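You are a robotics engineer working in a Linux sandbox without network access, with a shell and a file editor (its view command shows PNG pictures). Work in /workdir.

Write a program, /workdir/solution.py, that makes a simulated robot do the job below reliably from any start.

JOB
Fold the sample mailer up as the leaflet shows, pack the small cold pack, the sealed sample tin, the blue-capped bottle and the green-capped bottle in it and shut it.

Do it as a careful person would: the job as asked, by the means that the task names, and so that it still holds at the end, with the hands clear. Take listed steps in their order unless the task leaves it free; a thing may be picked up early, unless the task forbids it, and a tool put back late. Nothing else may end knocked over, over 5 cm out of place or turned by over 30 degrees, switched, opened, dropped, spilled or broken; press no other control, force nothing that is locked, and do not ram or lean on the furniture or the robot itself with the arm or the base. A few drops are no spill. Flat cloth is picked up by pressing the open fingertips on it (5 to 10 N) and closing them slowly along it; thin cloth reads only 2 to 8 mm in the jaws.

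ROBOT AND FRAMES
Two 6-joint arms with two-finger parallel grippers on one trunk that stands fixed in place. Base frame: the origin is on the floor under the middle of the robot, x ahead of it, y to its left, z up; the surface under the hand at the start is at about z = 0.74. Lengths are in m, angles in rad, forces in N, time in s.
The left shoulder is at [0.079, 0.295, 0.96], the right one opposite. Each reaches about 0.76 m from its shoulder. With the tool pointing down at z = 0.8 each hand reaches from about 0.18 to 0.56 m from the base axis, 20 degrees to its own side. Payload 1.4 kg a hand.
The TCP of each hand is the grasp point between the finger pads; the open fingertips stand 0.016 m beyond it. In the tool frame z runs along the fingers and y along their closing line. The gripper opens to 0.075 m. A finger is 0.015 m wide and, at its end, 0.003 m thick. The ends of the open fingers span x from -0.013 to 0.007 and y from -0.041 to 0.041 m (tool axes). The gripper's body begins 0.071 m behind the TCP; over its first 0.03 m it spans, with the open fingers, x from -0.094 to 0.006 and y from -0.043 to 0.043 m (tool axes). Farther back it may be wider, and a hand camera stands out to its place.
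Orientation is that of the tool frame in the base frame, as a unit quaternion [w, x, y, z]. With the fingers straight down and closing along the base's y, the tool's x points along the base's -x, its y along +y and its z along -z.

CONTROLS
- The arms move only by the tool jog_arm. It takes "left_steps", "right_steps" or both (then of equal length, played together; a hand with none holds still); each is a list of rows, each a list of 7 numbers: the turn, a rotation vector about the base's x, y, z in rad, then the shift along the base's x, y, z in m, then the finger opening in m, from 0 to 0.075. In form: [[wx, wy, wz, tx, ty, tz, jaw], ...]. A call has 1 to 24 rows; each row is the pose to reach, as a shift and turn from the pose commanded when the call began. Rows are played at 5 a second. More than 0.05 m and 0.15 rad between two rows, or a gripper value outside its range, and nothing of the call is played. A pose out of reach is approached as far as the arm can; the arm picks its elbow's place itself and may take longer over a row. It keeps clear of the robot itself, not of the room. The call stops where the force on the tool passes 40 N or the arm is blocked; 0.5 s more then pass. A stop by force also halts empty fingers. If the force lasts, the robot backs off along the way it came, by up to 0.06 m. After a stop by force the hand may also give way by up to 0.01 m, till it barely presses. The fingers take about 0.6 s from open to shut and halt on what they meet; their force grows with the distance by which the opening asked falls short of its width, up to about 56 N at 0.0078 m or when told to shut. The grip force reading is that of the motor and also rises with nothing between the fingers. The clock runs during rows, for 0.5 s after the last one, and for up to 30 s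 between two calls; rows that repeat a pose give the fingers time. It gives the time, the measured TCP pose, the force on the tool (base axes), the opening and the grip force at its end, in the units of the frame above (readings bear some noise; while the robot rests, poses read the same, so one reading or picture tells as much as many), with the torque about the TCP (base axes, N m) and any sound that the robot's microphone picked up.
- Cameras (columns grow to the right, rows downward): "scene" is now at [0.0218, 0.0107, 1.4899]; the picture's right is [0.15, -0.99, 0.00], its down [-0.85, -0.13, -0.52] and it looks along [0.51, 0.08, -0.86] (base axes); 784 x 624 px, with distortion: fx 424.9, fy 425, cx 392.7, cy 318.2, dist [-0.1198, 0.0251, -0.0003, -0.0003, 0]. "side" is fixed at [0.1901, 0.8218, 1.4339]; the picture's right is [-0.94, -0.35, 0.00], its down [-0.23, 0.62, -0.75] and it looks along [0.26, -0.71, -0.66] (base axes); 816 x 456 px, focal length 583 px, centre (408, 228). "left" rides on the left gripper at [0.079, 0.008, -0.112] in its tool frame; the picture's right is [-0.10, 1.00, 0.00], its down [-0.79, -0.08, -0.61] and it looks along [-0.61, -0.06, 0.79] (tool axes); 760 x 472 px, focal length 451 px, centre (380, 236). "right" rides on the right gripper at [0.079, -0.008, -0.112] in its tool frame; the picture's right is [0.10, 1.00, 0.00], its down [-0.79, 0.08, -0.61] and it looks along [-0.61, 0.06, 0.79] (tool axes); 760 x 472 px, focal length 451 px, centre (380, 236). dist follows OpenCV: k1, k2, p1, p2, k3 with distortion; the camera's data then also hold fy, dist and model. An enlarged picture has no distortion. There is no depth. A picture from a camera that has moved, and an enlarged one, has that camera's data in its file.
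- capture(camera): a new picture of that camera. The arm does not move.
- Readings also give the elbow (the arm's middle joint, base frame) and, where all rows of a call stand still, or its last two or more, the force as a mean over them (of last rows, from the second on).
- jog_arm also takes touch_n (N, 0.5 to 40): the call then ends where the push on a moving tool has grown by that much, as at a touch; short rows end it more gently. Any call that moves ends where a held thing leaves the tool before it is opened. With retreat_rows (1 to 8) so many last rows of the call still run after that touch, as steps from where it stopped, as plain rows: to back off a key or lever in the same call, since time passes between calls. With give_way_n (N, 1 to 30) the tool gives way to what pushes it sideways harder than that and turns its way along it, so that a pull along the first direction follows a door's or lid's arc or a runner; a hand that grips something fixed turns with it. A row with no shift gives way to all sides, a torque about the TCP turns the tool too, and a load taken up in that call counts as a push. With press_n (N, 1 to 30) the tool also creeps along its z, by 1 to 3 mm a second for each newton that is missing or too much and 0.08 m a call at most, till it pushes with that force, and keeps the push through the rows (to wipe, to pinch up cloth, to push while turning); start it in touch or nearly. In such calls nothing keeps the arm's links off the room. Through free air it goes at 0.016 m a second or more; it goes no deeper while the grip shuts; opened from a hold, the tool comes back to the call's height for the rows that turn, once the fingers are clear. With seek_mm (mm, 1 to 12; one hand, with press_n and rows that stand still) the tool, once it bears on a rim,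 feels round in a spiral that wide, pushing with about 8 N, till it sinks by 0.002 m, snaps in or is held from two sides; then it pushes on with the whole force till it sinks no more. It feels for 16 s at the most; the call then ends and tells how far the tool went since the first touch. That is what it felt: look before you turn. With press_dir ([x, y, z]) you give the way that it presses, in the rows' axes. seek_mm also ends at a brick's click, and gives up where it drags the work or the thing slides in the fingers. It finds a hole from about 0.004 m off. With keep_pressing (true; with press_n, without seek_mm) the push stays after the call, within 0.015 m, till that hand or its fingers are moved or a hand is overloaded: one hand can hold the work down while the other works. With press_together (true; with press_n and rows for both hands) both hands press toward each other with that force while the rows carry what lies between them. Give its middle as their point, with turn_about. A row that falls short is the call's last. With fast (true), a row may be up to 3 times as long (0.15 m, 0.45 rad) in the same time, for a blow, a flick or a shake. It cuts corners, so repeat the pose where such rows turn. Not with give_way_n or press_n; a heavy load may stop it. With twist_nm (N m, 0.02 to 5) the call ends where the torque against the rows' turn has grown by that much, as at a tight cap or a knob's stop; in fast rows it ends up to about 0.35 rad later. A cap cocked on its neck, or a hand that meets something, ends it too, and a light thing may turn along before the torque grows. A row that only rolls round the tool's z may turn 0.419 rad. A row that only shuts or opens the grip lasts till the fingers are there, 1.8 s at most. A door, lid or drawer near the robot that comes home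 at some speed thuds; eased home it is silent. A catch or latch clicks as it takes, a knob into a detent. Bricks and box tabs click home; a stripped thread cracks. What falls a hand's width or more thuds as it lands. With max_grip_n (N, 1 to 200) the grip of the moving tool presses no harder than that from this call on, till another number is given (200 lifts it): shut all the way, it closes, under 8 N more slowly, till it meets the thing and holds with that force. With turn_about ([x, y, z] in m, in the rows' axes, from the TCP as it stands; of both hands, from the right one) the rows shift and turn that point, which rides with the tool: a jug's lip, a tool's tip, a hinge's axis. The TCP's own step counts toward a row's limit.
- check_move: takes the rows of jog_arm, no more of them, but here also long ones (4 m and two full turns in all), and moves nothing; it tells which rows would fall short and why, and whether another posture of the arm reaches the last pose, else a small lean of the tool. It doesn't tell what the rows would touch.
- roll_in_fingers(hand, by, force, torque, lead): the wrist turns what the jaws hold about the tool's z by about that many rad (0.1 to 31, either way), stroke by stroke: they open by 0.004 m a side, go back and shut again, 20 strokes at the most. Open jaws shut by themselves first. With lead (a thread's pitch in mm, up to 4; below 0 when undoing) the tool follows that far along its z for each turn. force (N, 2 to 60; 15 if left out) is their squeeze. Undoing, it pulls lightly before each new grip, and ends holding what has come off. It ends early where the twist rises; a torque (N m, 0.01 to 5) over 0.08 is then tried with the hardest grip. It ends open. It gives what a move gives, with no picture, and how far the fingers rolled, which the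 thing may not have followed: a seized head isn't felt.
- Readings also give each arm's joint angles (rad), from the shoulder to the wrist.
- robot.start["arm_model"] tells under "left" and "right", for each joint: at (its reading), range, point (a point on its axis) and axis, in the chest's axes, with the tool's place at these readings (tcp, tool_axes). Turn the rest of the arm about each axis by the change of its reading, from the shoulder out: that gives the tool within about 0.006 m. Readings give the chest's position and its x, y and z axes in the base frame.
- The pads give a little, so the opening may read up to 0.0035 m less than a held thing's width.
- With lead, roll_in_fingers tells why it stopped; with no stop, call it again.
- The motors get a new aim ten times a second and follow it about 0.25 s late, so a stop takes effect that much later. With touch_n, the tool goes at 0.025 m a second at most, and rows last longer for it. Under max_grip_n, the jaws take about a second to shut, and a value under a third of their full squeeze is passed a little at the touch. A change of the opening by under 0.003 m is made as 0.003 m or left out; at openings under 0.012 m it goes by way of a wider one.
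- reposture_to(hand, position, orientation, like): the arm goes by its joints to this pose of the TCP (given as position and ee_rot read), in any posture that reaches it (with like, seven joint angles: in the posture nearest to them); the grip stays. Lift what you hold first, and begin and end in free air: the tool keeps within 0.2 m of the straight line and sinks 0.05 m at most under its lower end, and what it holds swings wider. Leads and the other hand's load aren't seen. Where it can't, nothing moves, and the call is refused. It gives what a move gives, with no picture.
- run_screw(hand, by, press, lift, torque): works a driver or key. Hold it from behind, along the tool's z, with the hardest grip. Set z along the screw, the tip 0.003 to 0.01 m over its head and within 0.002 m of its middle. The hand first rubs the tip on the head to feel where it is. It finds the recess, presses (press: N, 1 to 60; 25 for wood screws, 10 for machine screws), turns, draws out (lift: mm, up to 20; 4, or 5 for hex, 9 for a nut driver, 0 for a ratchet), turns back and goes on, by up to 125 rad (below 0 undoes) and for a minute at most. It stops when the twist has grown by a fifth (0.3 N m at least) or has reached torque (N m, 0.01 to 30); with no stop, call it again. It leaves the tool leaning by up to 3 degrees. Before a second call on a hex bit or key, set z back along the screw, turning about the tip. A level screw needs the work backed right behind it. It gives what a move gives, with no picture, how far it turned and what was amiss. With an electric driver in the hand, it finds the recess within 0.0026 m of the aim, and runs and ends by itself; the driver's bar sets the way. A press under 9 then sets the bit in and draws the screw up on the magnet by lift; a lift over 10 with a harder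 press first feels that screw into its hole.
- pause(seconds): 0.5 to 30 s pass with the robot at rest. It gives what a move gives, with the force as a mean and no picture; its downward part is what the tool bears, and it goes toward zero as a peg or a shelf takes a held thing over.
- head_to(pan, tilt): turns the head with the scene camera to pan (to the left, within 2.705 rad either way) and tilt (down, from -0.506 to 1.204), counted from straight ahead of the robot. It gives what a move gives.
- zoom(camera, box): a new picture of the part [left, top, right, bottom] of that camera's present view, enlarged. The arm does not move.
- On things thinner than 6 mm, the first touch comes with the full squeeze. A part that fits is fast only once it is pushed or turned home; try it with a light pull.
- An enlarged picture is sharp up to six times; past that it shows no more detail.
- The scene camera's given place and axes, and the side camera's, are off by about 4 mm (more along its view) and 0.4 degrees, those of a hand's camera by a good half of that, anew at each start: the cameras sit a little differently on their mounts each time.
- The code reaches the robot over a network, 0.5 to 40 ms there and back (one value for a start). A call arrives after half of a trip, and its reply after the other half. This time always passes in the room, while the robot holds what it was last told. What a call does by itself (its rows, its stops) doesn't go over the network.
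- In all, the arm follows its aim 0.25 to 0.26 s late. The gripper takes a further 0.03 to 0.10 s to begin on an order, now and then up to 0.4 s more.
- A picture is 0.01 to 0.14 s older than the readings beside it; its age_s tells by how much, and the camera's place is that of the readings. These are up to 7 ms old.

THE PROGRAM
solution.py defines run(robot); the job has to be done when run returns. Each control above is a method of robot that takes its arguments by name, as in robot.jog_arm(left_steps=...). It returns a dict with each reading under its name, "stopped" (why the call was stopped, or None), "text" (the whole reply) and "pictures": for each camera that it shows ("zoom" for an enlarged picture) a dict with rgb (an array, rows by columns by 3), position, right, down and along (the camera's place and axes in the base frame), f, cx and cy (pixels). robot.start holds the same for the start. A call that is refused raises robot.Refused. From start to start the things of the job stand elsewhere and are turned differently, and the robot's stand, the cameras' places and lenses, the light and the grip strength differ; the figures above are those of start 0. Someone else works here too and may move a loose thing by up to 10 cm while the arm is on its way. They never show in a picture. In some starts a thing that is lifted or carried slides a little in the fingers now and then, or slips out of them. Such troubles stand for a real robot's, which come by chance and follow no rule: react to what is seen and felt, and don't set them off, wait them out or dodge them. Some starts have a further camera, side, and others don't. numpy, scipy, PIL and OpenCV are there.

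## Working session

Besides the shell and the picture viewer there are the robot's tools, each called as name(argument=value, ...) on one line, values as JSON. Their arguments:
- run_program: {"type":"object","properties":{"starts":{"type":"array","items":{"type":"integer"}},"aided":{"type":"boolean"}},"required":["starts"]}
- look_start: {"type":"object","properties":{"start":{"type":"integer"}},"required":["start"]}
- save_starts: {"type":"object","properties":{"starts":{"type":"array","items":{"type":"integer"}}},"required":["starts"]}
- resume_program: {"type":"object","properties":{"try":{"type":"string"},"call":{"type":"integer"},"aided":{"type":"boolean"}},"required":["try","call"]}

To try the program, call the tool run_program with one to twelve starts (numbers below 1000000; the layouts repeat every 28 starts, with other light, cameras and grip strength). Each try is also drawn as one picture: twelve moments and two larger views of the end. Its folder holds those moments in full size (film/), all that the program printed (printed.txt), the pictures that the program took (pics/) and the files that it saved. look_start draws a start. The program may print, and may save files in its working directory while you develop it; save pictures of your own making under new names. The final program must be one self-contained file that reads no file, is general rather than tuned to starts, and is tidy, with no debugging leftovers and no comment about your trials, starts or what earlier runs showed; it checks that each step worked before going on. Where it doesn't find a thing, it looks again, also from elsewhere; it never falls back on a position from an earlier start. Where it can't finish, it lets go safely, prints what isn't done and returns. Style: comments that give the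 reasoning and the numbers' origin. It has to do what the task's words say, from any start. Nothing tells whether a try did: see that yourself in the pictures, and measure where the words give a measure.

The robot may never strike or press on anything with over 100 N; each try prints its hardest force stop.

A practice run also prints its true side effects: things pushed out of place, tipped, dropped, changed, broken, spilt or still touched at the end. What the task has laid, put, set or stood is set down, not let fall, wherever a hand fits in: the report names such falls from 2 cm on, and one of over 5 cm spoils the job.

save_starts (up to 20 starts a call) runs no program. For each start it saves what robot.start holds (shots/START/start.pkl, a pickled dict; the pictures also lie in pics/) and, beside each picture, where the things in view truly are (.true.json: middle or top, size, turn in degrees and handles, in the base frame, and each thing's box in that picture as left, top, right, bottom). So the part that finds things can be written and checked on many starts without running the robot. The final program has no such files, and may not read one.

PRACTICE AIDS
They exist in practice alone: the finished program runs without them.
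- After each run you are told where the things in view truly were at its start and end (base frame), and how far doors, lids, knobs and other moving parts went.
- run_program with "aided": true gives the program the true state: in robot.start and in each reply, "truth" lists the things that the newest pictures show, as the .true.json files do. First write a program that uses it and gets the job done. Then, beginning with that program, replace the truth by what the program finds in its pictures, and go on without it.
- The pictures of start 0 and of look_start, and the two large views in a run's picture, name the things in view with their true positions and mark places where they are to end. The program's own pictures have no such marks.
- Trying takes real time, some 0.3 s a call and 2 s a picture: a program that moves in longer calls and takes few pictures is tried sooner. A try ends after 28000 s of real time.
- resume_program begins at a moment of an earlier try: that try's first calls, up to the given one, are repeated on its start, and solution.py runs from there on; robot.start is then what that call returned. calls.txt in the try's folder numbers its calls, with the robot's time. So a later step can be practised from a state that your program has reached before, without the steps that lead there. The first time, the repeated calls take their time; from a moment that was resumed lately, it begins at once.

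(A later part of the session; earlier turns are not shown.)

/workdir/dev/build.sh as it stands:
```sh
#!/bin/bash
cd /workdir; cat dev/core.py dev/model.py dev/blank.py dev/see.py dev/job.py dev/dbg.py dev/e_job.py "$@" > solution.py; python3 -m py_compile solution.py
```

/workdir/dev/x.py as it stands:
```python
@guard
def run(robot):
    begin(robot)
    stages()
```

```bash
cd /workdir; sed -n 330,640p dev/job.py
```

```text
        print('  span', arm.width, end='')
        path = []
        for turn in np.arange(5, 41, 5):
            Q = rot(axis * np.radians(turn)) @ Q0
            path.append((pivot - inner(Q, w), Q, 0, wrench(-N * UP, inner(Q, w)) + np.r_[0, 0, 0, axis * 0.2 * min(turn / 25, 1)]))
        rig.move({arm: path}, hold=1)
        print('  top', arm.width)
        arm.jaw = 0.075
        rig.go(arm, push=arm.push, hold=1, max_grip_n=200)
        rig.move({arm: [(arm.aim[0] + 0.002 * UP,), (arm.aim[0] + 0.03 * UP + 0.005 * away,), (p + 0.06 * UP, Q0)]})

    def on_wall(self, side, y, angle, r, out, force=0):
        """A point of a path: the shut fingertips on the outer face of the front (side -1) or back wall."""
        box, a = self.box, np.radians(angle)
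        along, normal = np.array([side * np.cos(a), 0, np.sin(a)]), np.array([-side * np.sin(a), 0, np.cos(a)])
        clear = 1.5 + 3 * abs(np.sin(np.radians(angle + out)))
        return box.at(*([54 * side, y, 1.5] + r * along - clear * normal)), facing(side * box.R[:, 0], out), 0, force * box.R @ normal

    def wall_arc(self, side, y, first, last, rest):
        """The path that takes a wall from one angle to another; rest: where it would stay by itself."""
        path = []
        for angle in np.linspace(first, last, 2 + int(abs(last - first) / 12)):
            r = np.interp(angle, [60, 140], [56, 52])
            out = np.interp(angle, *(([25, 60, 140], [55, 55, 52]) if side < 0 else ([45, 90, 140], [70, 52, 44])))
            path.append(self.on_wall(side, y, angle, r, out, np.clip(angle - rest, 0, 13 + 0.35 * angle) * 5 / r))
        return path

    def press_at(self, arm, point, Q, N, first=None, come=np.zeros(3), high=0.1):
        rig = self.rig
        p = self.box.at(*point) + (0.003 * abs(Q[2, 1]) + 0.007 * abs(Q[2, 0])) * UP
        rig.move({arm: [(p + come + high * UP, Q if first is None else first, 0), (p + come + 0.012 * UP,), (p + 0.008 * UP, Q)]})
        rig.settle(arm, within=0.003)
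        rig.move({arm: [(p - 0.001 * UP,), (None, None, None, -N * UP)]}, speed=0.012, hold=1)
        print('  hold', self.box.local(arm.pose()[0]), arm.force)

    def let_up(self, arm, *shifts, Q=None):
        p = arm.pose()[0]
        self.rig.move({arm: [(p,), (p + 0.008 * UP, Q)] + [(p + d,) for d in shifts]})

    def crease(self, side, y, angle, seconds):
        rig, box = self.rig, self.box
        pusher = rig.arms[side < 0]
        Q, need = pusher.aim[1], (13 + 0.35 * angle) * 5 / 52
        extra = 0
        for k in range(6):
            x, _, z = box.local(pusher.pose()[0])
            r = np.hypot(side * x - 54, z - 1.5)
            now = np.degrees(np.arctan2(z - 1.5, side * x - 54) + 2 / r)
            print('  wall', round(now), round(r), round(extra, 1), pusher.force)
            if k and now > angle - 2:
                break
            extra = min(extra + (0.5 * np.radians(angle - now) * r if k else 0), 17)
            p, _, _, push = self.on_wall(side, y, angle, np.clip(r, 48, 55), 45, need + extra)
            rig.move({pusher: [(p, Q, 0, push)]}, speed=0.04, hold=1)
        self.peek(box.at(0, 0, 40), half=200)
        rig.pause(seconds)
        rest = 0.667 * (angle - 12)
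        rig.move({pusher: self.wall_arc(side, y, angle - 8, rest - 20, rest + 10)}, speed=0.08)

    def slip_under(self, arm, edge, away):
        rig = self.rig
        rig.move({arm: [(edge + 0.01 * away + 0.05 * UP, facing(away, 55), 0), (edge + 0.01 * away + 0.014 * UP,)]})
        rig.settle(arm, within=0.003)
        rig.go(arm, edge + 0.008 * away + 0.0075 * UP, speed=0.015)
        rig.settle(arm)
        rig.go(arm, edge - 0.008 * away + 0.009 * UP, speed=0.02)
        print('  under', self.box.local(arm.pose()[0]), arm.force)

    def raise_back(self, y=-30):
        rig, box = self.rig, self.box
        L, R = rig.arms
        X = box.R[:, 0]
        rest = box.angles['back wall']
        rig.move({L: [(box.at(295, y, 80), facing(X, 58), 0)]})
        self.press_at(R, (-28, y, 3), facing(-X, 33), 22)
        if rest < 35:
            rig.go(L, box.at(295, y, 15))
            rig.settle(L)
            swing = [self.on_wall(1, y, a, np.interp(a, [14, 108], [200, 208]), np.interp(a, [44, 108], [60, 45]), 1) for a in np.linspace(14, 116, 10)]
            back = [self.on_wall(1, y, a, 205, out) for a, out in ((85, 52), (70, 58), (55, 64), (40, 68))]
            rig.move({L: [(box.at(260, y, 12),)] + swing + swing[-1:] * 5 + back}, speed=0.09)
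            rest = 42
        rig.go(L, box.at(190, y, 60), facing(X, 70), speed=0.09)
        self.peek(box.at(0, 0, 40), half=200)
        rig.move({L: [(box.at(130, y, 36),)] + self.wall_arc(1, y, 40, 136, rest)}, speed=0.06)
        box.angles.update({'back wall': 88, 'lid': -22, 'left back ear': -43, 'right back ear': -43})
        self.crease(1, y, 156, 25)
        self.let_up(R, 0.1 * UP - 0.05 * X)
        rig.go(L, box.at(200, y, 90), facing(X, 55))
        self.park()

    def over_the_lid(self):
        """While the mailer lies across, the left hand's way between its own side and the base."""
        box = self.box
        return [(box.at(x, -30, 260), facing(box.R[:, 0], 0, 40)) for x in (190, -15)]

    def raise_front(self, y=-30):
        rig, box = self.rig, self.box
        L, R = rig.arms
        X = box.R[:, 0]
        rest = box.angles['front wall']
        rig.move({L: self.over_the_lid() + [(box.at(-15, y, 150), facing(X, 0, 22), 0)], R: [(box.at(-132, y, 60), facing(-X, 55), 0)]})
        self.press_at(L, (17, -10, 3), facing(X, 0, 27), 15, come=-0.025 * X)
        self.slip_under(R, box.at(-118, y, 0), -X)
        rig.move({R: self.wall_arc(-1, y, 25, 138, rest)}, speed=0.06)
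        box.angles.update({'front wall': 92, 'left front ear': -43, 'right front ear': -43})
        self.crease(-1, y, 155, 25)
        self.let_up(L, 0.1 * UP - 0.025 * X)
        rig.move({R: [(box.at(-140, -10, 80),), (PARK * [1, -1, 1], DOWN)], L: self.over_the_lid()[::-1]})
        self.park()

    def on_front(self, arm, y, angle=88, r=42):
        """The pose of a hand that holds the front wall from its top edge."""
        box, a = self.box, np.radians(angle)
        return box.at(-54 - r * np.cos(a), y, 1.5 + r * np.sin(a)), box.R @ ry(angle - 90) @ lean(arm, 25, 0, 90)

    def take_front(self, arm, y):
        rig = self.rig
        p, Q = self.on_front(arm, y)
        rig.move({arm: [(p - 0.06 * Q[:, 2], Q, 0.04), (p,)]})
        rig.settle(arm, within=0.003)
        arm.jaw = 0
        rig.go(arm, hold=4, max_grip_n=200)
        print('  pinch', arm.width)
        self.grasp = self.box.local(arm.pose()[0]), self.box.yaw, arm.pose()[1]

    def leave_front(self, arm):
        p, Q = arm.aim
        self.rig.move({arm: [(None,), (None, None, 0.03), (None,), (None,), (p - 0.06 * Q[:, 2],)]})

    def carry(self, arm, origin, yaw, y=-20):
        rig, box = self.rig, self.box
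        self.take_front(arm, y)
        path = []
        for box.origin, box.yaw in zip(np.linspace(box.origin, origin, 12), np.linspace(box.yaw, yaw, 12)):
            p, Q = self.on_front(arm, y)
            path.append((p + 0.006 * UP, Q))
        rig.move({arm: path + [(p + 0.002 * UP,)]}, speed=0.08)
        rig.settle(arm, within=0.003)
        self.leave_front(arm)

    def on_ear(self, arm, end, angle, Q, force=True):
        """A point of a path: the shut fingertips on the outer face of a front (end -1) or back ear."""
        box, s, a = self.box, arm.side, np.radians(angle)
        r, z = np.interp(angle, [90, 150], [41, 38]), np.interp(angle, [80, 120], [22, 17])
        wall = np.radians(box.angles['front wall' if end < 0 else 'back wall'])
        along, normal = np.array([-end * np.sin(a), s * np.cos(a), 0]), np.array([-end * np.cos(a), -s * np.sin(a), 0])
        clear = 1.5 + 6 * abs(Q[:, 0] @ normal) + 3 * abs(Q[:, 1] @ normal)
        p = np.array([end * (54 + z / np.tan(wall)), s * 100.2, z]) + r * along - clear * normal
        return box.at(*p), box.R @ Q, 0, force * np.clip(angle + 25, 0, 22 + 0.35 * angle) * 1.5 / r * box.R @ normal

    def fold_ear(self, arm, end, angle=141):
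        rig, box = self.rig, self.box
        aside = box.R @ [0, 0.05 * arm.side, 0]
        if end > 0:
            Q = lean(arm, 54, 10)
            p = self.on_ear(arm, end, box.angles[arm.name + ' back ear'] - 22, Q)[0]
            rig.move({arm: [(p + aside + 0.05 * UP, box.R @ Q, 0), (p + 0.6 * aside,), (p,)]})
            rig.move({arm: [self.on_ear(arm, end, a, Q) for a in np.linspace(box.angles[arm.name + ' back ear'], 80, 8)]}, speed=0.05, hold=3)
            rig.go(arm, arm.aim[0] + 1.6 * aside + 0.02 * UP)
            first, turn = 15, lambda a: lean(arm, 36, 27, 88)
            rig.go(arm, R=box.R @ turn(0))
        else:
            first, turn = box.angles[arm.name + ' front ear'] - 22, lambda a: lean(arm, 42, np.interp(a, [40, 140], [20, -8]), np.interp(a, [90, 160], [90, 60]))
        p, Q = self.on_ear(arm, end, first, turn(first))[:2]
        rig.move({arm: [(p + aside + 0.04 * UP, Q, 0), (p + 0.4 * aside,), (p,)]})
        rig.track(arm, [self.on_ear(arm, end, a, turn(a)) for a in [*np.arange(first + 22, angle - 8, 16), angle, angle]], speed=0.06)
        self.peek(box.at(0, 100 * arm.side, 30), half=150)
        rig.pause(15)
        arm.bias[:] = 0
        rig.move({arm: [self.on_ear(arm, end, a, turn(a), False) for a in (115, 90, 65)]}, speed=0.08)
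        rig.go(arm, arm.aim[0] + 1.2 * aside + 0.04 * UP)

    def straighten(self, arm):
        rig, box, s = self.rig, self.box, arm.side
        rig.move({arm: [(box.at(0, 170 * s, 190), box.R @ lean(arm, 45, 38)), (box.at(150, 125 * s, 190),), (box.at(150, 65 * s, 182),)]})
        rig.move({arm: [(box.at(55, 65 * s, 188),)]}, speed=0.08, hold=2)
        print('  nudge', box.local(arm.pose()[0]), arm.force)
        rig.move({arm: [(box.at(115, 65 * s, 186),), (box.at(115, 150 * s, 195),), (box.at(0, 200 * s, 150),)]}, speed=0.08)

    def beside(self, arm, y, z, out, jaw=0, push=(0, 0), back=22, x=-8):
        """A point of a path at the arm's own side wall; y, z: where the outer fingertip is."""
        box, s = self.box, arm.side
        Q = box.R @ rx(-s * out) @ ry(-back) @ DOWN
        return box.at(x, s * y, z) - s * jaw / 2 * Q[:, 1], Q, jaw, box.R @ [0, s * push[0], push[1]]

    def follow(self, holder):
        """The box goes with the hand that holds it."""
        box = self.box
        p, Q = holder.pose()
        box.yaw = self.grasp[1] + np.degrees(rotvec(Q @ self.grasp[2].T)[2])
        box.origin[:2] = (p - box.R @ self.grasp[0] / 1000)[:2]

    def swing_side(self, arm, holder):
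        rig, box = self.rig, self.box
        p = holder.aim[0]
        rig.move({arm: [self.beside(arm, 260, 70, 55, back=5, x=-22), self.beside(arm, 256, 13, 55, back=5, x=-22)], holder: [(None,), (p + 0.028 * UP,)]})
        rig.settle(arm, holder, within=0.003)
        rig.go(arm, *self.beside(arm, 222, 10, 55, back=5, x=-22), speed=0.05)
        rig.move({holder: [(p,), (None, None, None, -12 * UP)]}, speed=0.04)
        self.follow(holder)
        path = []
        for angle in np.linspace(10, 90, 8):
            a, r = np.radians(angle), np.interp(angle, [10, 90], [121, 112])
            path.append(self.beside(arm, 103.3 + r * np.cos(a) + 4 * np.sin(a), 1.5 + r * np.sin(a) - 3 * np.cos(a), np.interp(angle, [50, 90], [55, 45]),
                                    push=(-np.sin(a), np.cos(a)), back=min(22, angle / 2), x=np.interp(angle, [10, 90], [-22, -8])))
        rig.move({arm: path}, speed=0.08)
        self.follow(holder)
        path = []
        for angle in np.arange(0, 106, 15):
            a, r = np.radians(angle), 38
            path.append(self.beside(arm, 103.3 - r * np.sin(a) + 4 * np.cos(a), 66.4 + r * np.cos(a) + 4 * np.sin(a), np.interp(angle, [0, 90], [45, 30]),
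                                    push=(-3.5 * np.cos(a), -3.5 * np.sin(a))))
        rig.track(arm, path, speed=0.06)
        self.peek(box.at(0, 100 * arm.side, 50), half=150)
        rig.pause(10)
        arm.bias[:] = 0
        rig.move({arm: [self.beside(arm, 85, 95, 36), self.beside(arm, 125, 100, 45), self.beside(arm, 180, 82, 45)]}, speed=0.1)

    def astride(self, arm, y, z, out, jaw, push=(0, 0), back=45):
        """As beside, but y, z: where the inner fingertip is. The hand leans back so that its palm is over the wall's top."""
        p, Q, _, push = self.beside(arm, y, z, out, 0, push, back, 28)
        return p + arm.side * jaw / 2 * Q[:, 1], Q, jaw, push

    def roll_side(self, arm, holder):
        rig, box = self.rig, self.box
        rig.go(arm, *self.astride(arm, 155, 102, 45, 0.07), hold=3)
        for part in ([(100, 102, 36, 0.07, (-1, -0.5)), (64, 94, 26, 0.07, (-1, -1.5))],
                     [(56, 78, 19, 0.07, (0, -2.5)), (54, 63, 12, 0.066, (0, -3))],
                     [(55, 44, 6, 0.054, (0, -3))], [(63, 30, 2, 0.044, (0, -2))], [(76, 22, 0, 0.03, (0, -1))]):
            self.follow(holder)
            rig.track(arm, [self.astride(arm, *k) for k in part], speed=0.05)
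            print('  roll', box.local(arm.pose()[0]), box.local(arm.aim[0]), arm.width, arm.force)
            self.peek(box.at(0, 100 * arm.side, 50), half=130)
        arm.bias[:] = 0
        rig.move({arm: [self.astride(arm, 86, 21, 0, 0.02), self.astride(arm, 91, 21, 0, 0.013)]})
        self.seat_side(arm)

    def seat_side(self, arm):
        rig, box, s = self.rig, self.box, arm.side
        rig.clicks = 0
        for k in range(3):
            rig.go(arm, *self.astride(arm, 99, 21, 0, 0), hold=5, max_grip_n=200)
            print('  squeezed', box.local(arm.pose()[0]), arm.width, arm.force)
            self.peek(box.at(0, 100 * s, 50), half=130)
            if arm.width < 0.0105:
                break
            rig.move({arm: [self.astride(arm, 82, 20, 0, 0.024, (0, -3))]}, hold=2)
        p, Q = self.astride(arm, 99, 17, 0, 0, back=51)[:2]
        rig.go(arm, p, Q, push=wrench(-18 * UP, Q @ PALM), hold=3, max_grip_n=8)
        print('  pressed', box.local(arm.pose()[0]), box.local(arm.pose()[0] + arm.pose()[1] @ PALM), arm.width, arm.force)
        self.peek(box.at(0, 100 * s, 50), half=130)
        rig.go(arm, None, None, 0.014, wrench(-22 * UP, Q @ PALM), hold=3)
        print('  pressed', box.local(arm.pose()[0]), box.local(arm.pose()[0] + arm.pose()[1] @ PALM), arm.width, arm.force)
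        self.peek(box.at(0, 100 * s, 50), half=130)
        rig.move({arm: [(None, None, 0.026), (box.at(10, 99 * s, 100), Q), (box.at(-10, 160 * s, 120),)]}, max_grip_n=200)

    def plan_grasp(self, arm, item, pitches):
        """The handiest grasp that the arm reaches; the jaws square up a thing that lies askew between them."""
        p = item.centre + item.grip_z * UP
        bearing = np.degrees(np.arctan2(*(p - arm.points[0])[1::-1]))
        options = []
        for flip, askew in itertools.product((0, 180), range(-40, 41, 10)):
            heading = bearing + askew if item.round else (item.yaw + flip + askew - bearing + 180) % 360 - 180 + bearing
            if abs(heading - bearing) < 112 and (item.width < 0.03 or abs(askew) <= 20):
                options += [(abs(askew) / 10 + abs(pitch - 22) / 10 + abs(roll) / 5 + abs(heading - bearing) / 60, heading, pitch, roll)
                            for pitch in pitches for roll in (0, 8 * np.sign(bearing - heading))]
        for _, heading, pitch, roll in sorted(options):
            Q = rz(heading) @ rx(roll) @ ry(-pitch) @ DOWN
            if arm.can_grasp(p, Q):
                print('  grasp', item.name, round(heading), round(item.yaw), pitch, roll)
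                return p, Q, pitch
        return None

    def pick(self, item, pitches):
        rig = self.rig
        for _ in range(5):
            arm = rig.arms[int(item.centre[1] < 0)]
            plan = self.plan_grasp(arm, item, pitches)
            if not plan:
                raise Failed(f'the {item.name} is out of reach')
            p, Q, pitch = plan
            # From here the hand camera has the whole thing in view, ahead of the fingers.
            hover = p + Q @ HOVER + 0.012 * UP
            rig.move({arm: [(hover + 0.04 * UP, Q, 0.075), (hover,)]})
            rig.pause()
            picture = Picture(rig.robot.capture(camera=arm.name)['pictures'][arm.name])
            picture.c, picture.R = arm.camera(arm.mount(picture), arm.q)
            expected = item.centre
            if item.find(picture, near=expected):
                print('  found', item.name, (item.centre - expected) * 1000, item.yaw, item.score)
                plan = self.plan_grasp(arm, item, pitches)
                if np.linalg.norm(item.centre - expected) > 0.02 or not plan:
                    continue
                p, Q, pitch = plan
                rig.move({arm: [(p + 0.05 * UP, Q), (p + 0.016 * UP,)]})
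                rig.settle(arm, within=0.003)
                rig.go(arm, p, speed=0.03)
                rig.settle(arm)
                arm.jaw = 0
                rig.go(arm, hold=8, max_grip_n=20)
                print('  picked', arm.width, (arm.pose()[0] - p) * 1000)
                if abs(arm.width - item.width) < 0.005:
                    rig.go(arm, p + 0.04 * UP)
                    return arm, pitch
                rig.go(arm, jaw=0.075, hold=2)
            rig.go(arm, arm.aim[0] + 0.06 * UP)
            self.park()
            self.find_items([item])
        raise Failed(f'the {item.name} could not be picked up')
```

```bash
cd /workdir; sed -n 640,920p dev/job.py
```

```text
    def place(self, arm, item, pitch):
        rig, box = self.rig, self.box
        y, z, tilt = item.y, 1000 * (item.grip_z + BOARD), item.tilt
        Q = box.R @ rx(tilt) @ ry(-pitch) @ DOWN
        rig.move({arm: [(box.at(-10, 240 * arm.side, 55), box.R @ ry(-pitch) @ DOWN), (box.at(-10, 190 * arm.side, 112),), (box.at(0, y - 0.6 * tilt, 110), Q), (box.at(0, y - 0.6 * tilt, 85),)]})
        rig.settle(arm)
        rig.go(arm, box.at(2, y + item.slide, z + 20), speed=0.06)
        rig.go(arm, box.at(2, y + item.slide, z + 6), speed=0.03)
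        rig.go(arm, box.at(9, y, z + 5), speed=0.03)
        rig.settle(arm)
        rig.go(arm, box.at(9, y, z + 1), speed=0.015, hold=1)
        print('  placed', box.local(arm.pose()[0]), arm.width, arm.force)
        rig.go(arm, jaw=item.width + 0.005, hold=3)
        rig.go(arm, box.at(0, y - 1.2 * tilt, 100), speed=0.08)

    def bend_flap(self, arm):
        rig, box, s = self.rig, self.box, arm.side
        x, z = unit([1, -s, 0]), unit([-1, -s, 0])

        def hold(lid, flap):
            p, R = box.on('flap', (258, 62 * s, 1.5), lid=lid, flap=flap)
            return p, R @ np.c_[x, np.cross(z, x), z]
        first = box.angles['lid'], box.angles['flap']
        p, Q = hold(*first)
        rig.move({arm: [(box.at(20, 200 * s, 200), box.R @ lean(arm, 45, 20, -40), 0.075), (p + box.R @ [0, 0.06 * s, 0], Q), (p,)]})
        rig.settle(arm, within=0.003)
        arm.jaw = 0
        rig.go(arm, hold=5, max_grip_n=200)
        print('  flap', arm.width)
        rig.move({arm: [hold(*a) for a in np.linspace(first, (-30, 116), 10)]})
        rig.settle(arm, within=0.003)
        self.peek(box.at(80, 0, 130), half=200)
        rig.pause(3)
        arm.bias[:] = 0
        rig.move({arm: [hold(*a) for a in np.linspace((-30, 116), (-22, 65), 6)]})
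        p, Q = arm.aim
        rig.move({arm: [(None, None, 0.04), (None,), (None,), (p - 0.06 * Q[:, 2],), (box.at(20, 200 * s, 200), box.R @ lean(arm, 45, 20, 0))]})
        self.peek(box.at(80, 0, 130), half=200)

    def on_wing(self, arm, y, n, jaw, push=(0, 0), lid=0):
        """A point of a path; y, n: how far the front pad's tip is outside the wing's crease and in front of the lid."""
        box, s = self.box, arm.side
        p, R = box.on('lid', (161, s * (91.6 + y), 1.5 + n), lid=lid)
        return p + jaw / 2 * box.R[:, 0], box.R @ lean(arm, np.interp(y, [-20, 30], [75, 66]), 0, 90), jaw, R @ [0, s * push[0], push[1]]

    def bend_wing(self, arm):
        rig, box, s = self.rig, self.box, arm.side
        lid = box.angles['lid']
        rig.move({arm: [(box.at(30, 215 * s, 130), box.R @ lean(arm, 60, 10, 60), 0.02), self.on_wing(arm, 95, 10, 0.02, lid=lid), self.on_wing(arm, 80, -26, 0.02, lid=lid), self.on_wing(arm, 38, -26, 0.02, lid=lid)]})
        path = []
        for angle in np.arange(10, 131, 20):
            a = np.radians(angle)
            normal = np.array([-np.sin(a), np.cos(a)])
            y, n = 37 * np.array([np.cos(a), np.sin(a)]) - (1.5 + 3 * max(np.cos(a), 0)) * normal
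            path.append(self.on_wing(arm, y, n, np.interp(angle, [10, 70], [0.02, 0.075]), np.interp(angle, [10, 130], [1.5, 3]) * normal, np.interp(angle, [10, 90], [lid + 15, -5])))
        rig.track(arm, path[:4], speed=0.06)
        self.peek(box.at(60, 90 * s, 110), half=170)
        rig.track(arm, path[4:], speed=0.06)
        print('  wing', box.local(arm.pose()[0]), box.local(arm.aim[0]))
        self.peek(box.at(60, 90 * s, 110), half=170)
        rig.track(arm, [self.on_wing(arm, -30, 24, 0.045, (-1.5, 0))], speed=0.06)
        self.peek(box.at(60, 90 * s, 110), half=170)
        rig.go(arm, *self.on_wing(arm, -30, 11, 0.0125, (-1.5, 0)), speed=0.06, hold=20)
        print('  wing', box.local(arm.pose()[0]), box.local(arm.aim[0]), arm.width)
        self.peek(box.at(60, 90 * s, 110), half=170)
        arm.bias[:] = 0
        rig.move({arm: [self.on_wing(arm, -25, 62, 0.075, lid=-12), self.on_wing(arm, 70, 62, 0.075, lid=-12), (box.at(-10, 210 * s, 140), box.R @ lean(arm, 45, 15, 60))]}, speed=0.08)
        self.peek(box.at(60, 90 * s, 110), half=170)

    def on_flap(self, arm, lid, flap, back, force=0, off=0):
        """A point of a path: one fingertip on the flap, the other on the lid or, while it is steep, behind it."""
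        box = self.box
        p, R = box.on('flap', (264, 0, -off), lid=lid, flap=flap)
        Q = box.R @ lean(arm, 28, back, 90)
        across = Q[:, 1] * np.sign(Q[:, 1] @ box.R[:, 0])
        hinge, S = box.on('lid', (118.6, 0, 0), lid=lid)
        jaw = np.interp(lid, [20, 32], [0.075, min((hinge - p) @ S[:, 2] / (across @ S[:, 2]), 0.075)])
        return p + jaw / 2 * across, Q, jaw, force * unit(box.R[:, 0] - UP)

    def tuck(self, arm, other):
        rig, box = self.rig, self.box
        lid, rest = box.angles['lid'], box.angles['flap']
        p, Q = self.on_flap(arm, lid, rest, 36, off=14)[:2]
        rig.move({arm: [(box.at(0, 170 * arm.side, 220), Q, 0.075), (p + box.R @ [0, 0.13 * arm.side, 0.015],), (p + 0.015 * UP,), (p,)]})
        for part in ([(0, 76, 32, 1), (15, 86, 26, 2)], [(24, 94, 22, 2.5), (32, 100, 20, 3)]):
            rig.track(arm, [self.on_flap(arm, *k) for k in part], speed=0.06)
            print('  tuck', box.local(arm.pose()[0]), box.local(arm.aim[0]), arm.width)
            self.peek(box.at(0, 0, 90), half=200)
        s = other.side
        rig.move({other: [(box.at(85, 150 * s, 130), box.R @ lean(other, 54, 0, 90), 0), (box.at(80, -15 * s, 48),), (box.at(68, -15 * s, 48),)]})
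        rig.settle(other, within=0.002)
        for k in ((40, 108, 25, 3.5), (46, 113, 29, 4), (50, 114, 32, 4), (56, 114, 36, 4), (62, 112, 40, 4)):
            rig.track(arm, [self.on_flap(arm, *k)], speed=0.05)
            print('  tuck', box.local(arm.pose()[0]), box.local(arm.aim[0]), arm.width)
            self.peek(box.at(0, 0, 70), half=170)
        arm.bias[:] = 0
        path = []
        for lid, back in ((62, 36), (70, 30), (80, 20), (89, 12)):
            Q = box.R @ lean(arm, 28, back, 90)
            across = Q[:, 1] * np.sign(Q[:, 1] @ box.R[:, 0])
            path.append((box.on('lid', (200, 0, -2), lid=lid)[0] - 0.0375 * across, Q, 0.075, -2.5 * UP))
        rig.move({arm: path[:1], other: [(box.at(85, -15 * s, 55),)]}, speed=0.05)
        self.peek(box.at(0, 0, 70), half=170)
        rig.move({arm: path[1:], other: [(box.at(90, 150 * s, 130),)]}, speed=0.05)
        self.peek(box.at(0, 0, 70), half=170)
        rig.go(arm, push=-8 * UP, hold=2)
        print('  lid', box.local(arm.pose()[0]), arm.force)
        self.peek(box.at(0, 0, 50), half=170)
        rig.pause(25)
        self.let_up(arm, 0.06 * UP)
        self.peek(box.at(0, 0, 50), half=170)

    # ------------------------------------------------------------ the job

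    def ready(self, arm):
        self.rig.go(arm, self.box.at(-20, 220 * arm.side, 125), self.box.R @ lean(arm, 35, 10, 30))

    def until(self, done, step, complaint, tries=3, panels=()):
        """Repeat a step, with a look after each go, until the picture shows that it is done."""
        for _ in range(tries):
            if done():
                return
            try:
                step()
            except Stopped:
                print('RETREAT')
                self.retreat()
            self.look(*panels)
        if not done():
            raise Failed(complaint)

    def retreat(self):
        """From wherever the hands are: let go, draw the fingers out along their length, go over the lid and park."""
        rig = self.rig
        self.holder = None
        for arm in rig.arms:
            for _ in range(3):
                try:
                    arm.bias[:] = 0
                    p, Q = arm.pose()
                    if abs(p[1]) < 0.42 or p[2] < 0.9:
                        rig.go(arm, p, Q, np.clip(arm.width + 0.015, 0.02, 0.075), hold=2, max_grip_n=200)
                        out = p - 0.08 * Q[:, 2]
                        high = np.array([np.clip(out[0], 0.3, 0.38), out[1], TABLE + 0.26])
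                        rig.move({arm: [(out,), (high, lean(arm, 0, 35)), (high * [1, 0, 1] + [0, 0.4 * arm.side, 0],)]}, speed=0.1)
                    self.park(arm)
                    break
                except Stopped:
                    continue

    def hold_box(self, arm, y=50):
        """This hand pinches the front wall and presses the mailer on the table."""
        if self.holder is arm:
            return
        self.let_go()
        self.square_up(0.03, 10)
        self.take_front(arm, y * arm.side)
        self.rig.go(arm, push=-12 * UP)
        self.holder = arm
        self.look()
        self.grasp = self.box.local(arm.pose()[0]), self.box.yaw, arm.pose()[1]

    def let_go(self):
        if self.holder:
            self.leave_front(self.holder)
            self.park(self.holder)
            self.holder = None

    def back_wall(self):
        self.box.loose += ['back wall', 'lid']
        self.until(lambda: self.box.angles['back wall'] > 78, self.raise_back, 'the back wall does not stand')

    def front_wall(self):
        self.until(lambda: self.box.angles['front wall'] > 80, self.raise_front, 'the front wall does not stand')
        self.box.loose.remove('front wall')

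    def square_up(self, within=0.015, degrees=5):
        box, L = self.box, self.rig.left

        def step():
            if box.yaw > 30:
                self.rig.move({L: self.over_the_lid() + [(box.at(-45, -30, 120), facing(box.R[:, 0], 0, 27))]})
            self.carry(L, self.home, 0)
            self.park(L)
        self.until(lambda: np.linalg.norm(box.origin - self.home) < within and abs(box.yaw) < degrees, step, 'the mailer could not be set square')

    def other(self, arm):
        return self.rig.arms[arm.side > 0]

    def ears(self, arm):
        box = self.box
        ears = {arm.name + ' back ear': 1, arm.name + ' front ear': -1}

        def step():
            self.hold_box(self.other(arm))
            self.ready(arm)
            for ear, end in ears.items():
                if box.angles[ear] < 45:
                    self.fold_ear(arm, end)
                    box.angles[ear] = 86
            self.park(arm)
        self.look(*ears)
        self.until(lambda: min(box.angles[ear] for ear in ears) >= 45, step, f'the {arm.name} ears do not stay in', panels=ears)
        box.angles.update(dict.fromkeys(ears, 88))

    def upright(self, arm):
        def step():
            self.hold_box(self.other(arm))
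            self.ready(arm)
            self.straighten(arm)
            self.park(arm)
        self.until(lambda: self.box.angles['back wall'] > 85, step, 'the back wall does not stand')

    def side_wall(self, arm):
        box = self.box
        outer, top, inner = panels = [arm.name + part for part in (' outer wall', ' wall top', ' inner wall')]

        def step():
            self.hold_box(self.other(arm))
            self.ready(arm)
            if box.angles[outer] < 35 or box.angles[top] + box.angles[inner] < 35:
                self.swing_side(arm, self.holder)
            self.roll_side(arm, self.holder)
            self.park(arm)
            box.angles.update(zip(panels, (90, 87, 93)))
        self.upright(arm)
        self.rig.clicks = 0
        self.until(lambda: box.angles[outer] > 83 and self.rig.clicks, step, f'the {arm.name} side wall does not lock', panels=panels)
        box.angles.update(zip(panels, (90, 87, 93)))

    def pack(self):
        self.let_go()
        for item in self.items:
            self.find_items([item])
            arm, pitch = self.pick(item, STEEP)
            self.place(arm, item, pitch)
            self.rig.go(arm, self.box.at(-20, 200 * arm.side, 130))
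            self.park(arm)
            self.look()

    def flap(self):
        box, (L, R) = self.box, self.rig.arms

        def step():
            self.hold_box(R, 40)
            self.bend_flap(L)
            self.park(L)
            box.angles['flap'] = 61
        self.until(lambda: box.angles['flap'] > 50, step, 'the flap does not stay bent')

    def wing(self, arm):
        box, wing = self.box, arm.name + ' wing'

        def step():
            self.hold_box(self.other(arm), 40)
            self.bend_wing(arm)
            self.park(arm)
            box.angles[wing] = 92
        self.until(lambda: box.angles[wing] > 82, step, f'the {wing} does not stay bent', panels=[wing])

    def shut(self):
        box, (L, R) = self.box, self.rig.arms

        def step():
            self.rig.go(L, box.at(-20, 200, 140))
            self.tuck(R, L)
            self.park()
            box.angles.update({'lid': 90, 'flap': 89})
        self.let_go()
        self.look()
        self.until(lambda: box.angles['lid'] > 84 and self.share > 0.8, step, 'the lid does not stay shut', 1)

    def stages(self):
        L, R = self.rig.arms
        return dict(survey=self.survey, calibrate=self.calibrate, make_room=self.make_room, turn_blank=self.turn_blank, lift_edges=self.lift_edges,
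                    back_wall=self.back_wall, front_wall=self.front_wall, square_up=self.square_up,
                    right_ears=lambda: self.ears(R), left_ears=lambda: self.ears(L), left_side=lambda: self.side_wall(L), right_side=lambda: self.side_wall(R),
                    pack=self.pack, flap=self.flap, left_wing=lambda: self.wing(L), right_wing=lambda: self.wing(R), shut=self.shut)
```

```bash
cd /workdir; cat dev/model.py dev/blank.py dev/see.py; cat dev/dbg.py dev/e_job.py
```

```text
# ---------------------------------------------------------------- the mailer
def mirrored(half):
    return half + [(x, -y) for x, y in half[::-1] if y]


# name: parent, a point of the crease, the direction away from it, outline (flat blank, mm)
PANELS = {
    'base': (None, None, None, mirrored([(-54, 103.3), (54, 103.3)])),
    'front wall': ('base', (-54, 0), (-1, 0), mirrored(
        [(-108.3, 0), (-109.8, 5.6), (-113.8, 9.6), (-119.3, 11.2), (-119.3, 100.2), (-54, 100.2)])),
    'back wall': ('base', (54, 0), (1, 0), mirrored([(54, 100.2), (118.6, 100.2)])),
    'lid': ('back wall', (118.6, 0), (1, 0), mirrored([(118.6, 91.6), (223, 91.6)])),
    'flap': ('lid', (223, 0), (1, 0), mirrored(
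        [(223, 87.7), (262, 87.7), (270, 86.2), (277.6, 81.4), (282.4, 74.2), (284, 65.8)]))}
for name, s in SIDE.items():
    for part, parent, y, outline in (
            ('front ear', 'front wall', 100.2, [(-57.5, 100.2), (-117.1, 100.2), (-116, 124.8), (-101.6, 150), (-60.5, 150)]),
            ('back ear', 'back wall', 100.2, [(57.5, 100.2), (117.1, 100.2), (116, 124.8), (101.6, 150), (60.5, 150)]),
            ('outer wall', 'base', 103.3, [(-55.6, 103.3), (-55.6, 168.2), (55.6, 168.2), (55.6, 103.3)]),
            ('wall top', name + ' outer wall', 168.2, [(-52, 168.2), (-52, 175.1), (52, 175.1), (52, 168.2)]),
            ('inner wall', name + ' wall top', 175.1, [(-51.6, 175.1), (-47.8, 238), (47.8, 238), (51.6, 175.1)]),
            ('wing', 'lid', 91.6, [(121.3, 91.6), (124.3, 103), (128.3, 112), (134.2, 120.8), (142.2, 129.8), (153, 139),
                                 (166.6, 148.3), (198.3, 148.3), (218.8, 91.6)])):
        PANELS[name + ' ' + part] = parent, (0, s * y), (0, s), [(x, s * y) for x, y in outline]


def panel_frames(angles):
    """For each panel (R, t): a point p of the flat blank lies at R p + t (mm, the mailer's frame)."""
    frames = {'base': (np.eye(3), np.zeros(3))}
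    for name, (parent, point, away, _) in PANELS.items():
        if parent:
            R, t = frames[parent]
            pivot = np.array([*point, 1.5])
            Q = R @ rot(np.radians(angles.get(name, 0)) * np.array([away[1], -away[0], 0.0]))
            frames[name] = Q, R @ pivot + t - Q @ pivot
    return frames

# ---------------------------------------------------------------- the flat blank
OUTLINE = [
    [(-108.3, 0), (-109.8, 5.6), (-113.8, 9.6), (-119.3, 11.2), (-119.3, 100.2)],
    [(-117.1, 100.2), (-116, 124.8), (-101.6, 150), (-60.5, 150)],
    [(-55.6, 152), (-55.6, 168.7)], [(-51.9, 168.7), (-47.8, 237)],
    [(47.8, 237), (51.9, 168.7)], [(55.5, 168.7), (55.5, 152)],
    [(61.5, 150), (101.6, 150), (116, 124.8), (117.1, 100.2)],
    [(124.3, 103), (128.3, 112), (134.2, 120.8), (142.2, 129.8), (153, 139), (166.6, 148.3), (198.3, 148.3),
     (218.3, 93.3)],
    [(224.5, 87.7), (262, 87.7), (270, 86.2), (277.6, 81.4), (282.4, 74.2), (284, 65.8), (284, 0)],
    [(17, 94.5), (40, 94.5), (40, 99), (17, 99), (17, 94.5)],
    [(-40, 94.5), (-17, 94.5), (-17, 99), (-40, 99), (-40, 94.5)]]


def outline_samples(step=3.0):
    P, N = [], []
    for k, line in enumerate(OUTLINE):
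        for a, b in zip(np.array(line[:-1], float), np.array(line[1:], float)):
            length = np.linalg.norm(b - a)
            d = (b - a) / length
            n = max(1, int((length - 2) / step))
            for t in (np.arange(n) + 0.5) / n:
                p = a + d * (1 + t * (length - 2))
                for s in (1, -1):
                    P.append([p[0] / 1000, s * p[1] / 1000, BOARD])
                    N.append([-d[1], s * d[0], 0])
    return np.array(P), np.array(N)


EDGE_POINTS, EDGE_NORMALS = outline_samples()


def card_maps(rgb):
    """How card-coloured each pixel is (0 to 1), and where the robot's black parts hide the view."""
    f = cv2.GaussianBlur(rgb.astype(np.float32), (0, 0), 0.8)
    brown, light = f[..., 0] - 0.5 * (f[..., 1] + f[..., 2]), f.mean(2)
    card = brown > 0.6 * np.percentile(brown, 99)
    brown /= max(np.median(brown[card]), 1.0)
    box = np.ones((7, 7), np.uint8)
    dark = ((light < 0.5 * np.median(light[card])) & (brown < 0.3)).astype(np.uint8)
    return np.clip(brown, 0, 1), cv2.dilate(cv2.morphologyEx(dark, cv2.MORPH_OPEN, box), box).astype(np.float32)


def fit_camera(view, P, N, radii=(60, 40, 25, 12, 6, 4, 3)):
    """The camera pose at which the edge points P (outward normals N) lie on the card's edges."""
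    card, dark = card_maps(view.rgb)
    c, R = view.c, view.R
    for r in np.repeat(radii, 2):
        uv = view.project(P, c, R)
        along = view.project(P + 1e-3 * np.cross([0, 0, 1], N), c, R) - uv
        n = unit(np.c_[along[:, 1], -along[:, 0]] + 1e-9)
        n *= np.sign((n * (view.project(P + 1e-3 * N, c, R) - uv)).sum(1))[:, None]
        ds = max(0.5, r / 20)
        s = np.arange(-r - 2 * ds, r + 2.1 * ds, ds)
        line = uv[:, None] + s[None, :, None] * n[:, None]
        g, hidden = view.sample(card, line), view.sample(dark, line, 1) > 0
        cross = (g[:, :-1] >= 0.5) & (g[:, 1:] < 0.5) & ~hidden[:, :-1] & ~hidden[:, 1:]
        at = s[:-1] + ds * (g[:, :-1] - 0.5) / np.maximum(g[:, :-1] - g[:, 1:], 1e-6)
        ok = cross.any(1) & ((P - c) @ R[:, 2] > 0.03)
        y = at[np.arange(len(P)), np.argmin(np.where(cross, np.abs(at), 1e9), 1)][ok]
        J = np.stack([((view.project(P[ok], c + e[:3], rot(e[3:]) @ R) - uv[ok]) * n[ok]).sum(1) / 1e-5
                      for e in 1e-5 * np.eye(6)], 1)
        w = np.ones(len(y))
        for _ in range(5):
            H = J.T @ (J * w[:, None])
            x = np.linalg.solve(H + r * r * np.diag([1e3] * 3 + [10.0] * 3), J.T @ (w * y))
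            w = 1 / (1 + ((y - J @ x) / (r / 5)) ** 2) ** 2
        c, R = c + x[:3], rot(x[3:]) @ R
    seen = ~hidden.any(1)
    return c, R, H, int((np.abs(y) < 1.5).sum()), int(seen.sum())


def sight(rig, arm, origin, Rm):
    rig.pause()
    view = View(rig.robot.capture(camera=arm.name)['pictures'][arm.name])
    mount = arm.mount(view)
    view.c, view.R = arm.camera(mount, arm.q)
    c, R, H, good, seen = fit_camera(view, origin + EDGE_POINTS @ Rm.T, EDGE_NORMALS @ Rm.T)
    print('sight', arm.name, good, seen, ((c - view.c) * 1000).round(1), np.degrees(rotvec(R @ view.R.T)).round(1))
    if good < 80 or good < 0.7 * seen:
        return False
    # The model's own scatter (0.6 mm, 0.002 rad at the hand) comes on top of the fit's.
    cov = 10 * np.linalg.inv(H + np.eye(6)) + np.diag([0.0006 ** 2] * 3 + [0.002 ** 2] * 3)
    arm.sights.append((arm.q.copy(), mount, c, R, np.linalg.cholesky(np.linalg.inv(cov)).T))
    return True

# ---------------------------------------------------------------- seeing

# Hues as (log red/green, log blue/green), less the green mat's: that takes out the camera's cast and the shadows.
HUES = {'card': (0.29, -0.22), 'white': (0.13, 0.045), 'cyan': (-0.62, 0.35), 'blue': (-0.35, 0.63), 'green': (-0.62, -0.41)}


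class Picture(View):
    """A view with maps (0 to 1) of where it shows the mat and each of the hues."""

    def __init__(self, pic):
        super().__init__(pic)
        f = cv2.GaussianBlur(self.rgb.astype(np.float32), (0, 0), 0.8) + 3
        green = f[..., 1] - np.maximum(f[..., 0], f[..., 2])
        tone = np.log(f / np.median(f[green >= min(0.6 * np.percentile(green, 96), green.max())], 0))
        self.light = tone[..., 1]
        hue = tone[..., ::2] - self.light[..., None]
        strength, angle = np.hypot(hue[..., 0], hue[..., 1]), np.arctan2(hue[..., 1], hue[..., 0])
        lit = np.clip((self.light + 0.85) / 0.2, 0, 1)
        self.maps = {'mat': np.clip(2.5 - strength / 0.035, 0, 1) * lit}
        for name, (a, b) in HUES.items():
            off = np.degrees(np.abs((angle - np.arctan2(b, a) + np.pi) % (2 * np.pi) - np.pi))
            half, spread = {'card': (0.18, 28), 'white': (0.07, 45)}.get(name, (0.25, 20))
            self.maps[name] = (np.clip(strength / half - 0.5, 0, 1) * np.clip(3.5 - 3 * off / spread, 0, 1)).astype(np.float32)
        self.maps['white'] *= np.clip((self.light + 0.6) / 0.2, 0, 1) * (strength < 0.3)

    def from_above(self, image, z):
        return self.sample(image, self.project(np.dstack([GRID, np.full(GRID.shape[:2], z)])))

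    def card_evidence(self, backdrop):
        """1 where the picture shows card, -1 where it shows the mat or the leaflet, 0 where an arm may hide either."""
        rows, columns = np.array(backdrop.shape) - 1
        corners = np.array([(0, 0), (rows, 0), (rows, columns), (0, columns)])
        seen_at = self.project(np.c_[GRID[0, 0] + CELL * corners, np.full(4, TABLE)])
        behind = cv2.warpPerspective(backdrop, cv2.getPerspectiveTransform(np.float32(corners[:, ::-1]), np.float32(seen_at)), self.light.shape[::-1],
                                     flags=cv2.INTER_NEAREST)
        card = self.maps['card']
        return np.where(behind == FLOOR, 2 * card - 1, card * (behind != BROWN) - self.maps['mat'] - self.maps['white'] * (behind == PAPER))

    def cover(self, evidence, solids):
        """The sum of the evidence under the outlines of these flat or convex solids."""
        outlines = [np.round(16 * (self.project(P) - 0.5).clip(-900, 1800)).astype(np.int32) for P in solids]
        mask = np.zeros(evidence.shape, np.uint8)
        for uv in outlines:
            cv2.fillConvexPoly(mask, cv2.convexHull(uv), 1, shift=4)
        return cv2.mean(evidence, mask)[0] * cv2.countNonZero(mask), mask


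PAPER, BROWN, FLOOR = 1, -1, 2
CELL = 0.0025
GRID = np.dstack(np.meshgrid(np.arange(0.16, 0.9, CELL), np.arange(-0.64, 0.64, CELL), indexing='ij'))


def paint(mask, polygons, yaw, cell, value=1):
    """Fill polygons (mm), turned by yaw, around a cell of the grid."""
    for polygon in polygons:
        P = np.array(polygon, float) @ rz(yaw)[:2, :2].T / 1000 / CELL + cell
        cv2.fillPoly(mask, [np.round(16 * P[:, ::-1]).astype(np.int32)], value, shift=4)
    return mask


def stencil(polygons, yaw, size):
    return paint(np.zeros((size, size), np.uint8), polygons, yaw, size // 2).astype(np.float32)


def mean_under(image, mask):
    return cv2.filter2D(image, -1, mask / mask.sum(), borderType=cv2.BORDER_CONSTANT)


def climb(score, x, steps, rounds=5):
    """Pattern search for the top of score, from x, with steps that are halved each round."""
    x, best = np.array(x, float), score(x)
    for k in range(rounds):
        for _ in range(12):
            before = best
            for step in np.diag(steps)[np.nonzero(steps)] / 2 ** k:
                for d in (step, -step):
                    while (trial := score(x + d)) > best:
                        x, best = x + d, trial
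            if best == before:
                break
    return x, best


def find_blank(picture):
    card = picture.from_above(picture.maps['card'] - picture.maps['mat'], TABLE + BOARD)
    best = -1, None, None
    for yaw in range(-90, 270, 6):
        score = mean_under(card, stencil([p[3] for p in PANELS.values()], yaw, 241)) * (GRID[..., 0] < 0.65)
        if score.max() > best[0]:
            best = score.max(), np.r_[GRID.reshape(-1, 2)[score.argmax()], TABLE], yaw
    return best


def find_leaflet(picture, box):
    """On the grid: 1 where the leaflet shows white paper, -1 where it or the bench behind it is as brown as card."""
    white, card = (picture.from_above(picture.maps[hue], TABLE) > 0.5 for hue in ('white', 'card'))
    backdrop = np.zeros(white.shape, np.float32)
    _, labels, stats, _ = cv2.connectedComponentsWithStats((white & (GRID[..., 0] > 0.5) & (np.abs(GRID[..., 1]) < 0.5)).astype(np.uint8))
    for k, (_, _, width, _, _) in enumerate(stats):
        if k and width * CELL > 0.25:
            cv2.fillConvexPoly(backdrop, cv2.convexHull(cv2.findNonZero((labels == k).astype(np.uint8))), 1)
    blank = paint(np.zeros(white.shape, np.uint8), [p[3] for p in PANELS.values()], box.yaw, (box.origin[:2] - GRID[0, 0]) / CELL)
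    clutter = card & (cv2.dilate(blank, np.ones((17, 17))) == 0)
    backdrop[cv2.dilate(clutter.astype(np.uint8), np.ones((5, 5))) > 0] = -1
    return backdrop


def find_table(picture):
    """The x of the table's front edge and the y of its right and left edges."""
    mat = picture.from_above(picture.maps['mat'] * (picture.light > -0.3), TABLE) > 0.5
    x, y = GRID[mat.sum(1) * CELL > 0.2, 0, 0], GRID[0, mat.sum(0) * CELL > 0.1, 1]
    if len(x) == 0 or len(y) == 0:
        raise Failed('the table was not found')
    return x.min(), (y.min(), y.max())


def rectangle(x0, x1, half):
    return [(x0, -half), (x1, -half), (x1, half), (x0, half)]


def circle(r):
    return [(r * np.cos(a), r * np.sin(a)) for a in np.linspace(0, 2 * np.pi, 20, endpoint=False)]


class Item:
    """A thing to pack; its x runs along it, toward a bottle's cap."""

    def __init__(self, name, size, parts, y, tilt=0, slide=0):
        self.name, self.parts, self.y, self.tilt, self.slide = name, parts, y, tilt, slide
        self.length, self.width, self.height = np.array(size) / 1000
        self.round = self.length == self.width
        self.grip_z = min(0.4 * self.height, 0.009)
        self.centre, self.yaw = None, 0

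    def solids(self, x, y, yaw, floor=TABLE):
        return [np.array([(*p, z) for p in outline for z in heights]) @ rz(yaw).T / 1000 + [x, y, floor] for _, outline, heights in self.parts]

    def find(self, picture, near=None, away=()):
        tops = {hue: picture.from_above(picture.maps[hue], TABLE + 0.8 * self.height) for hue, _, _ in self.parts}
        own = np.clip(sum(tops.values()), 0, 1)
        allowed = True if near is None else np.linalg.norm(GRID - near[:2], axis=-1) < 0.05
        for other in away:
            allowed = allowed & (np.linalg.norm(GRID - other[:2], axis=-1) > 0.025)
        best = 0, None
        for yaw in range(0, 1 if self.round else 180 * len(self.parts), 15):
            masks = [stencil([outline], yaw, 61) for _, outline, _ in self.parts]
            ring = cv2.dilate(sum(masks), np.ones((17, 17))) - cv2.dilate(sum(masks), np.ones((11, 11)))
            shares = [mean_under(tops[part[0]], m) for part, m in zip(self.parts, masks)]
            score = (np.prod(shares, 0).clip(0) ** (1 / len(shares)) - 2 * mean_under(own, ring)) * allowed
            if score.max() > best[0]:
                best = score.max(), [*GRID.reshape(-1, 2)[score.argmax()], yaw]
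        self.score = best[0]
        if best[0] < (0.4 if len(self.parts) > 1 else 0.6):
            return False
        evidence = np.clip(sum(picture.maps[part[0]] for part in self.parts), 0, 1) - picture.maps['mat'] - picture.maps['card']
        pose, _ = climb(lambda v: picture.cover(evidence, self.solids(*v))[0], best[1], [0.003, 0.003, 0 if self.round else 6], 4)
        self.centre, self.yaw = np.array([*pose[:2], TABLE]), pose[2]
        return True


def the_items():
    def bottle(hue):
        return [('white', rectangle(-37, 22, 12.5), (1, 25)), (hue, rectangle(22, 37, 9.5), (3.5, 22.5))]
    return [Item('cold pack', (85, 50, 18), [('cyan', rectangle(-42, 42, 24.5), (1, 17))], -25),
            Item('tin', (50, 50, 22), [('white', circle(24), (22,))], 28, 0, 6),
            Item('blue-capped bottle', (74, 26, 26), bottle('blue'), -71, -15, -3),
            Item('green-capped bottle', (74, 26, 26), bottle('green'), 72, 15, 3)]

import pickle, os, glob
np.set_printoptions(precision=4, suppress=True, linewidth=200)
def save_state(obj, name):
    _reg()
    rig = getattr(obj, 'rig', obj); robot = rig.robot; rig.robot = None; rep = rig.reply; rig.reply = None
    pickle.dump(obj, open(f'state_{name}.pkl', 'wb')); rig.robot = robot; rig.reply = rep
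    print('CHECKPOINT', name, 'time', rep['time'])
def load_state(robot, path):
    _reg()
    obj = pickle.load(open(path, 'rb')); rig = getattr(obj, 'rig', obj); rig.robot = robot; rig.reply = robot.start
    return obj
def zoom_at(robot, cam, view, P, half):
    u, v = view.project(P); H, W = view.rgb.shape[:2]; a = half; b = half * H / W
    u = np.clip(u, a, W - a); v = np.clip(v, b, H - b)
    return robot.zoom(camera=cam, box=[int(u - a), int(v - b), int(u + a), int(v + b)])
def short(n): return ''.join(w[0] for w in n[14:].split()).upper() if n[14:] not in ('lid',) else 'lid'
def tr(r):
    t = r.get('truth', []); m = [x for x in t if x['name'] == 'sample mailer']
    return (f"{m[0]['centre']} y{m[0]['yaw'] + 90} t{m[0]['tilt']} " if m else '') + ' '.join(f"{short(x['name'])}={x['now']:.0f}" for x in sorted(t, key=lambda x: x['name']) if 'now' in x and abs(x['now']) > 0.6)
import sys, types
def _reg():
    m = types.ModuleType('devmod'); m.__dict__.update(globals()); sys.modules['devmod'] = m
    for v in list(globals().values()):
        if isinstance(v, type) and v.__module__ in ('<run_path>', 'devmod'): v.__module__ = 'devmod'

PEEK=True
DRY=os.getcwd()=='/tmp/dry'
def mine(n): return n[14:].replace('lid wing','wing').replace('tuck ','')
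class Spy:
    """keeps the newest truth"""
    def __init__(s,r): s.r=r; s.last=r.start; s.n=0
    def __getattr__(s,k):
        v=getattr(s.r,k)
        if k in('start','Refused') or not callable(v): return v
        def f(**a):
            s.last=v(**a); s.n+=1; return s.last
        return f
def _peek(self,p=None,half=130,cam='side',update=False,tag=''):
    if not PEEK: return
    rig=self.rig; v=getattr(rig,'sidev',None)
    if v is None or cam=='scene': cam,v,half='scene',self.head,half*0.65
    r=zoom_at(rig.robot,cam,v,self.box.at(0,0,30) if p is None else p,half)
    print('   truth',tag,tr(r))
Job.peek=_peek
_look=Job.look
def look(self,*panels,**k):
    box=self.box; panels=list(dict.fromkeys(box.loose+list(panels))); before=(box.origin.copy(),box.yaw,dict(box.angles))
    if DRY and hasattr(self,'edge'):
        if hasattr(self,'planned'): box.origin,box.yaw=self.planned; box.origin=np.r_[box.origin[:2],TABLE]; del self.planned
        self.share=1
        for p in panels: box.angles[p]+=10*(0<=box.angles[p]<20 and p in('flap','front wall'))
        return None
    pic=_look(self,*panels,**k); r=self.rig.robot.last
    T={mine(t['name']):t['now'] for t in r.get('truth',[]) if 'now' in t}; m=[t for t in r.get('truth',[]) if t['name']=='sample mailer']
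    err=f"err {((box.origin[:2]-m[0]['centre'][:2])*1000).round().astype(int)} {(box.yaw-m[0]['yaw']-90+180)%360-180:.1f}" if m else ''
    print(f"LOOK t{self.rig.reply['time']:.0f}",box.origin[:2].round(3),round(box.yaw,1),f'q{self.share:.2f}',err,' '.join(f"{short('sample mailer '+p)}={box.angles[p]:.0f}/{T.get(p,float('nan')):.0f}" for p in panels),'|',' '.join(f"{short('sample mailer '+p)}={v:.0f}" for p,v in sorted(T.items()) if p not in panels and abs(v-box.angles[p])>3))
    self.nlook=getattr(self,'nlook',0)+1
    pickle.dump(dict(pic=r['pictures']['zoom'],shift=self.head_shift,turn=self.head_turn,backdrop=self.backdrop.astype(np.int8),before=before,after=(box.origin,box.yaw,dict(box.angles)),panels=panels,truth=r.get('truth'),q=[a.q for a in self.rig.arms]),open(f'look_{self.nlook:02d}.pkl','wb'))
    return pic
Job.look=look
def tip(a): return box.local(a.pose()[0]).round(1)
def begin(robot,path=None):
    global rig,L,R,job,box
    robot=Spy(robot)
    if path: job=load_state(robot,path)
    else:
        job=Job(robot)
        job.rig.sidev=View(robot.start['pictures']['side']) if 'side' in robot.start['pictures'] else None
    rig=job.rig; L,R=rig.arms; box=job.box
def stages(first=None,last=None):
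    S=job.stages(); names=list(S)
    for n in names[names.index(first) if first else 0:names.index(last)+1 if last else None]:
        print('==',n); S[n](); save_state(job,n)
def guard(f):
    def run(robot):
        try: f(robot)
        except Failed as e: print('FAILED',e)
    return run
```

```bash
cd /workdir; dev/build.sh dev/x.py; nproc; free -g
```

```text
2
               total        used        free      shared  buff/cache   available
Mem:               3           0           3           0           0           3
Swap:              0           0           0
```

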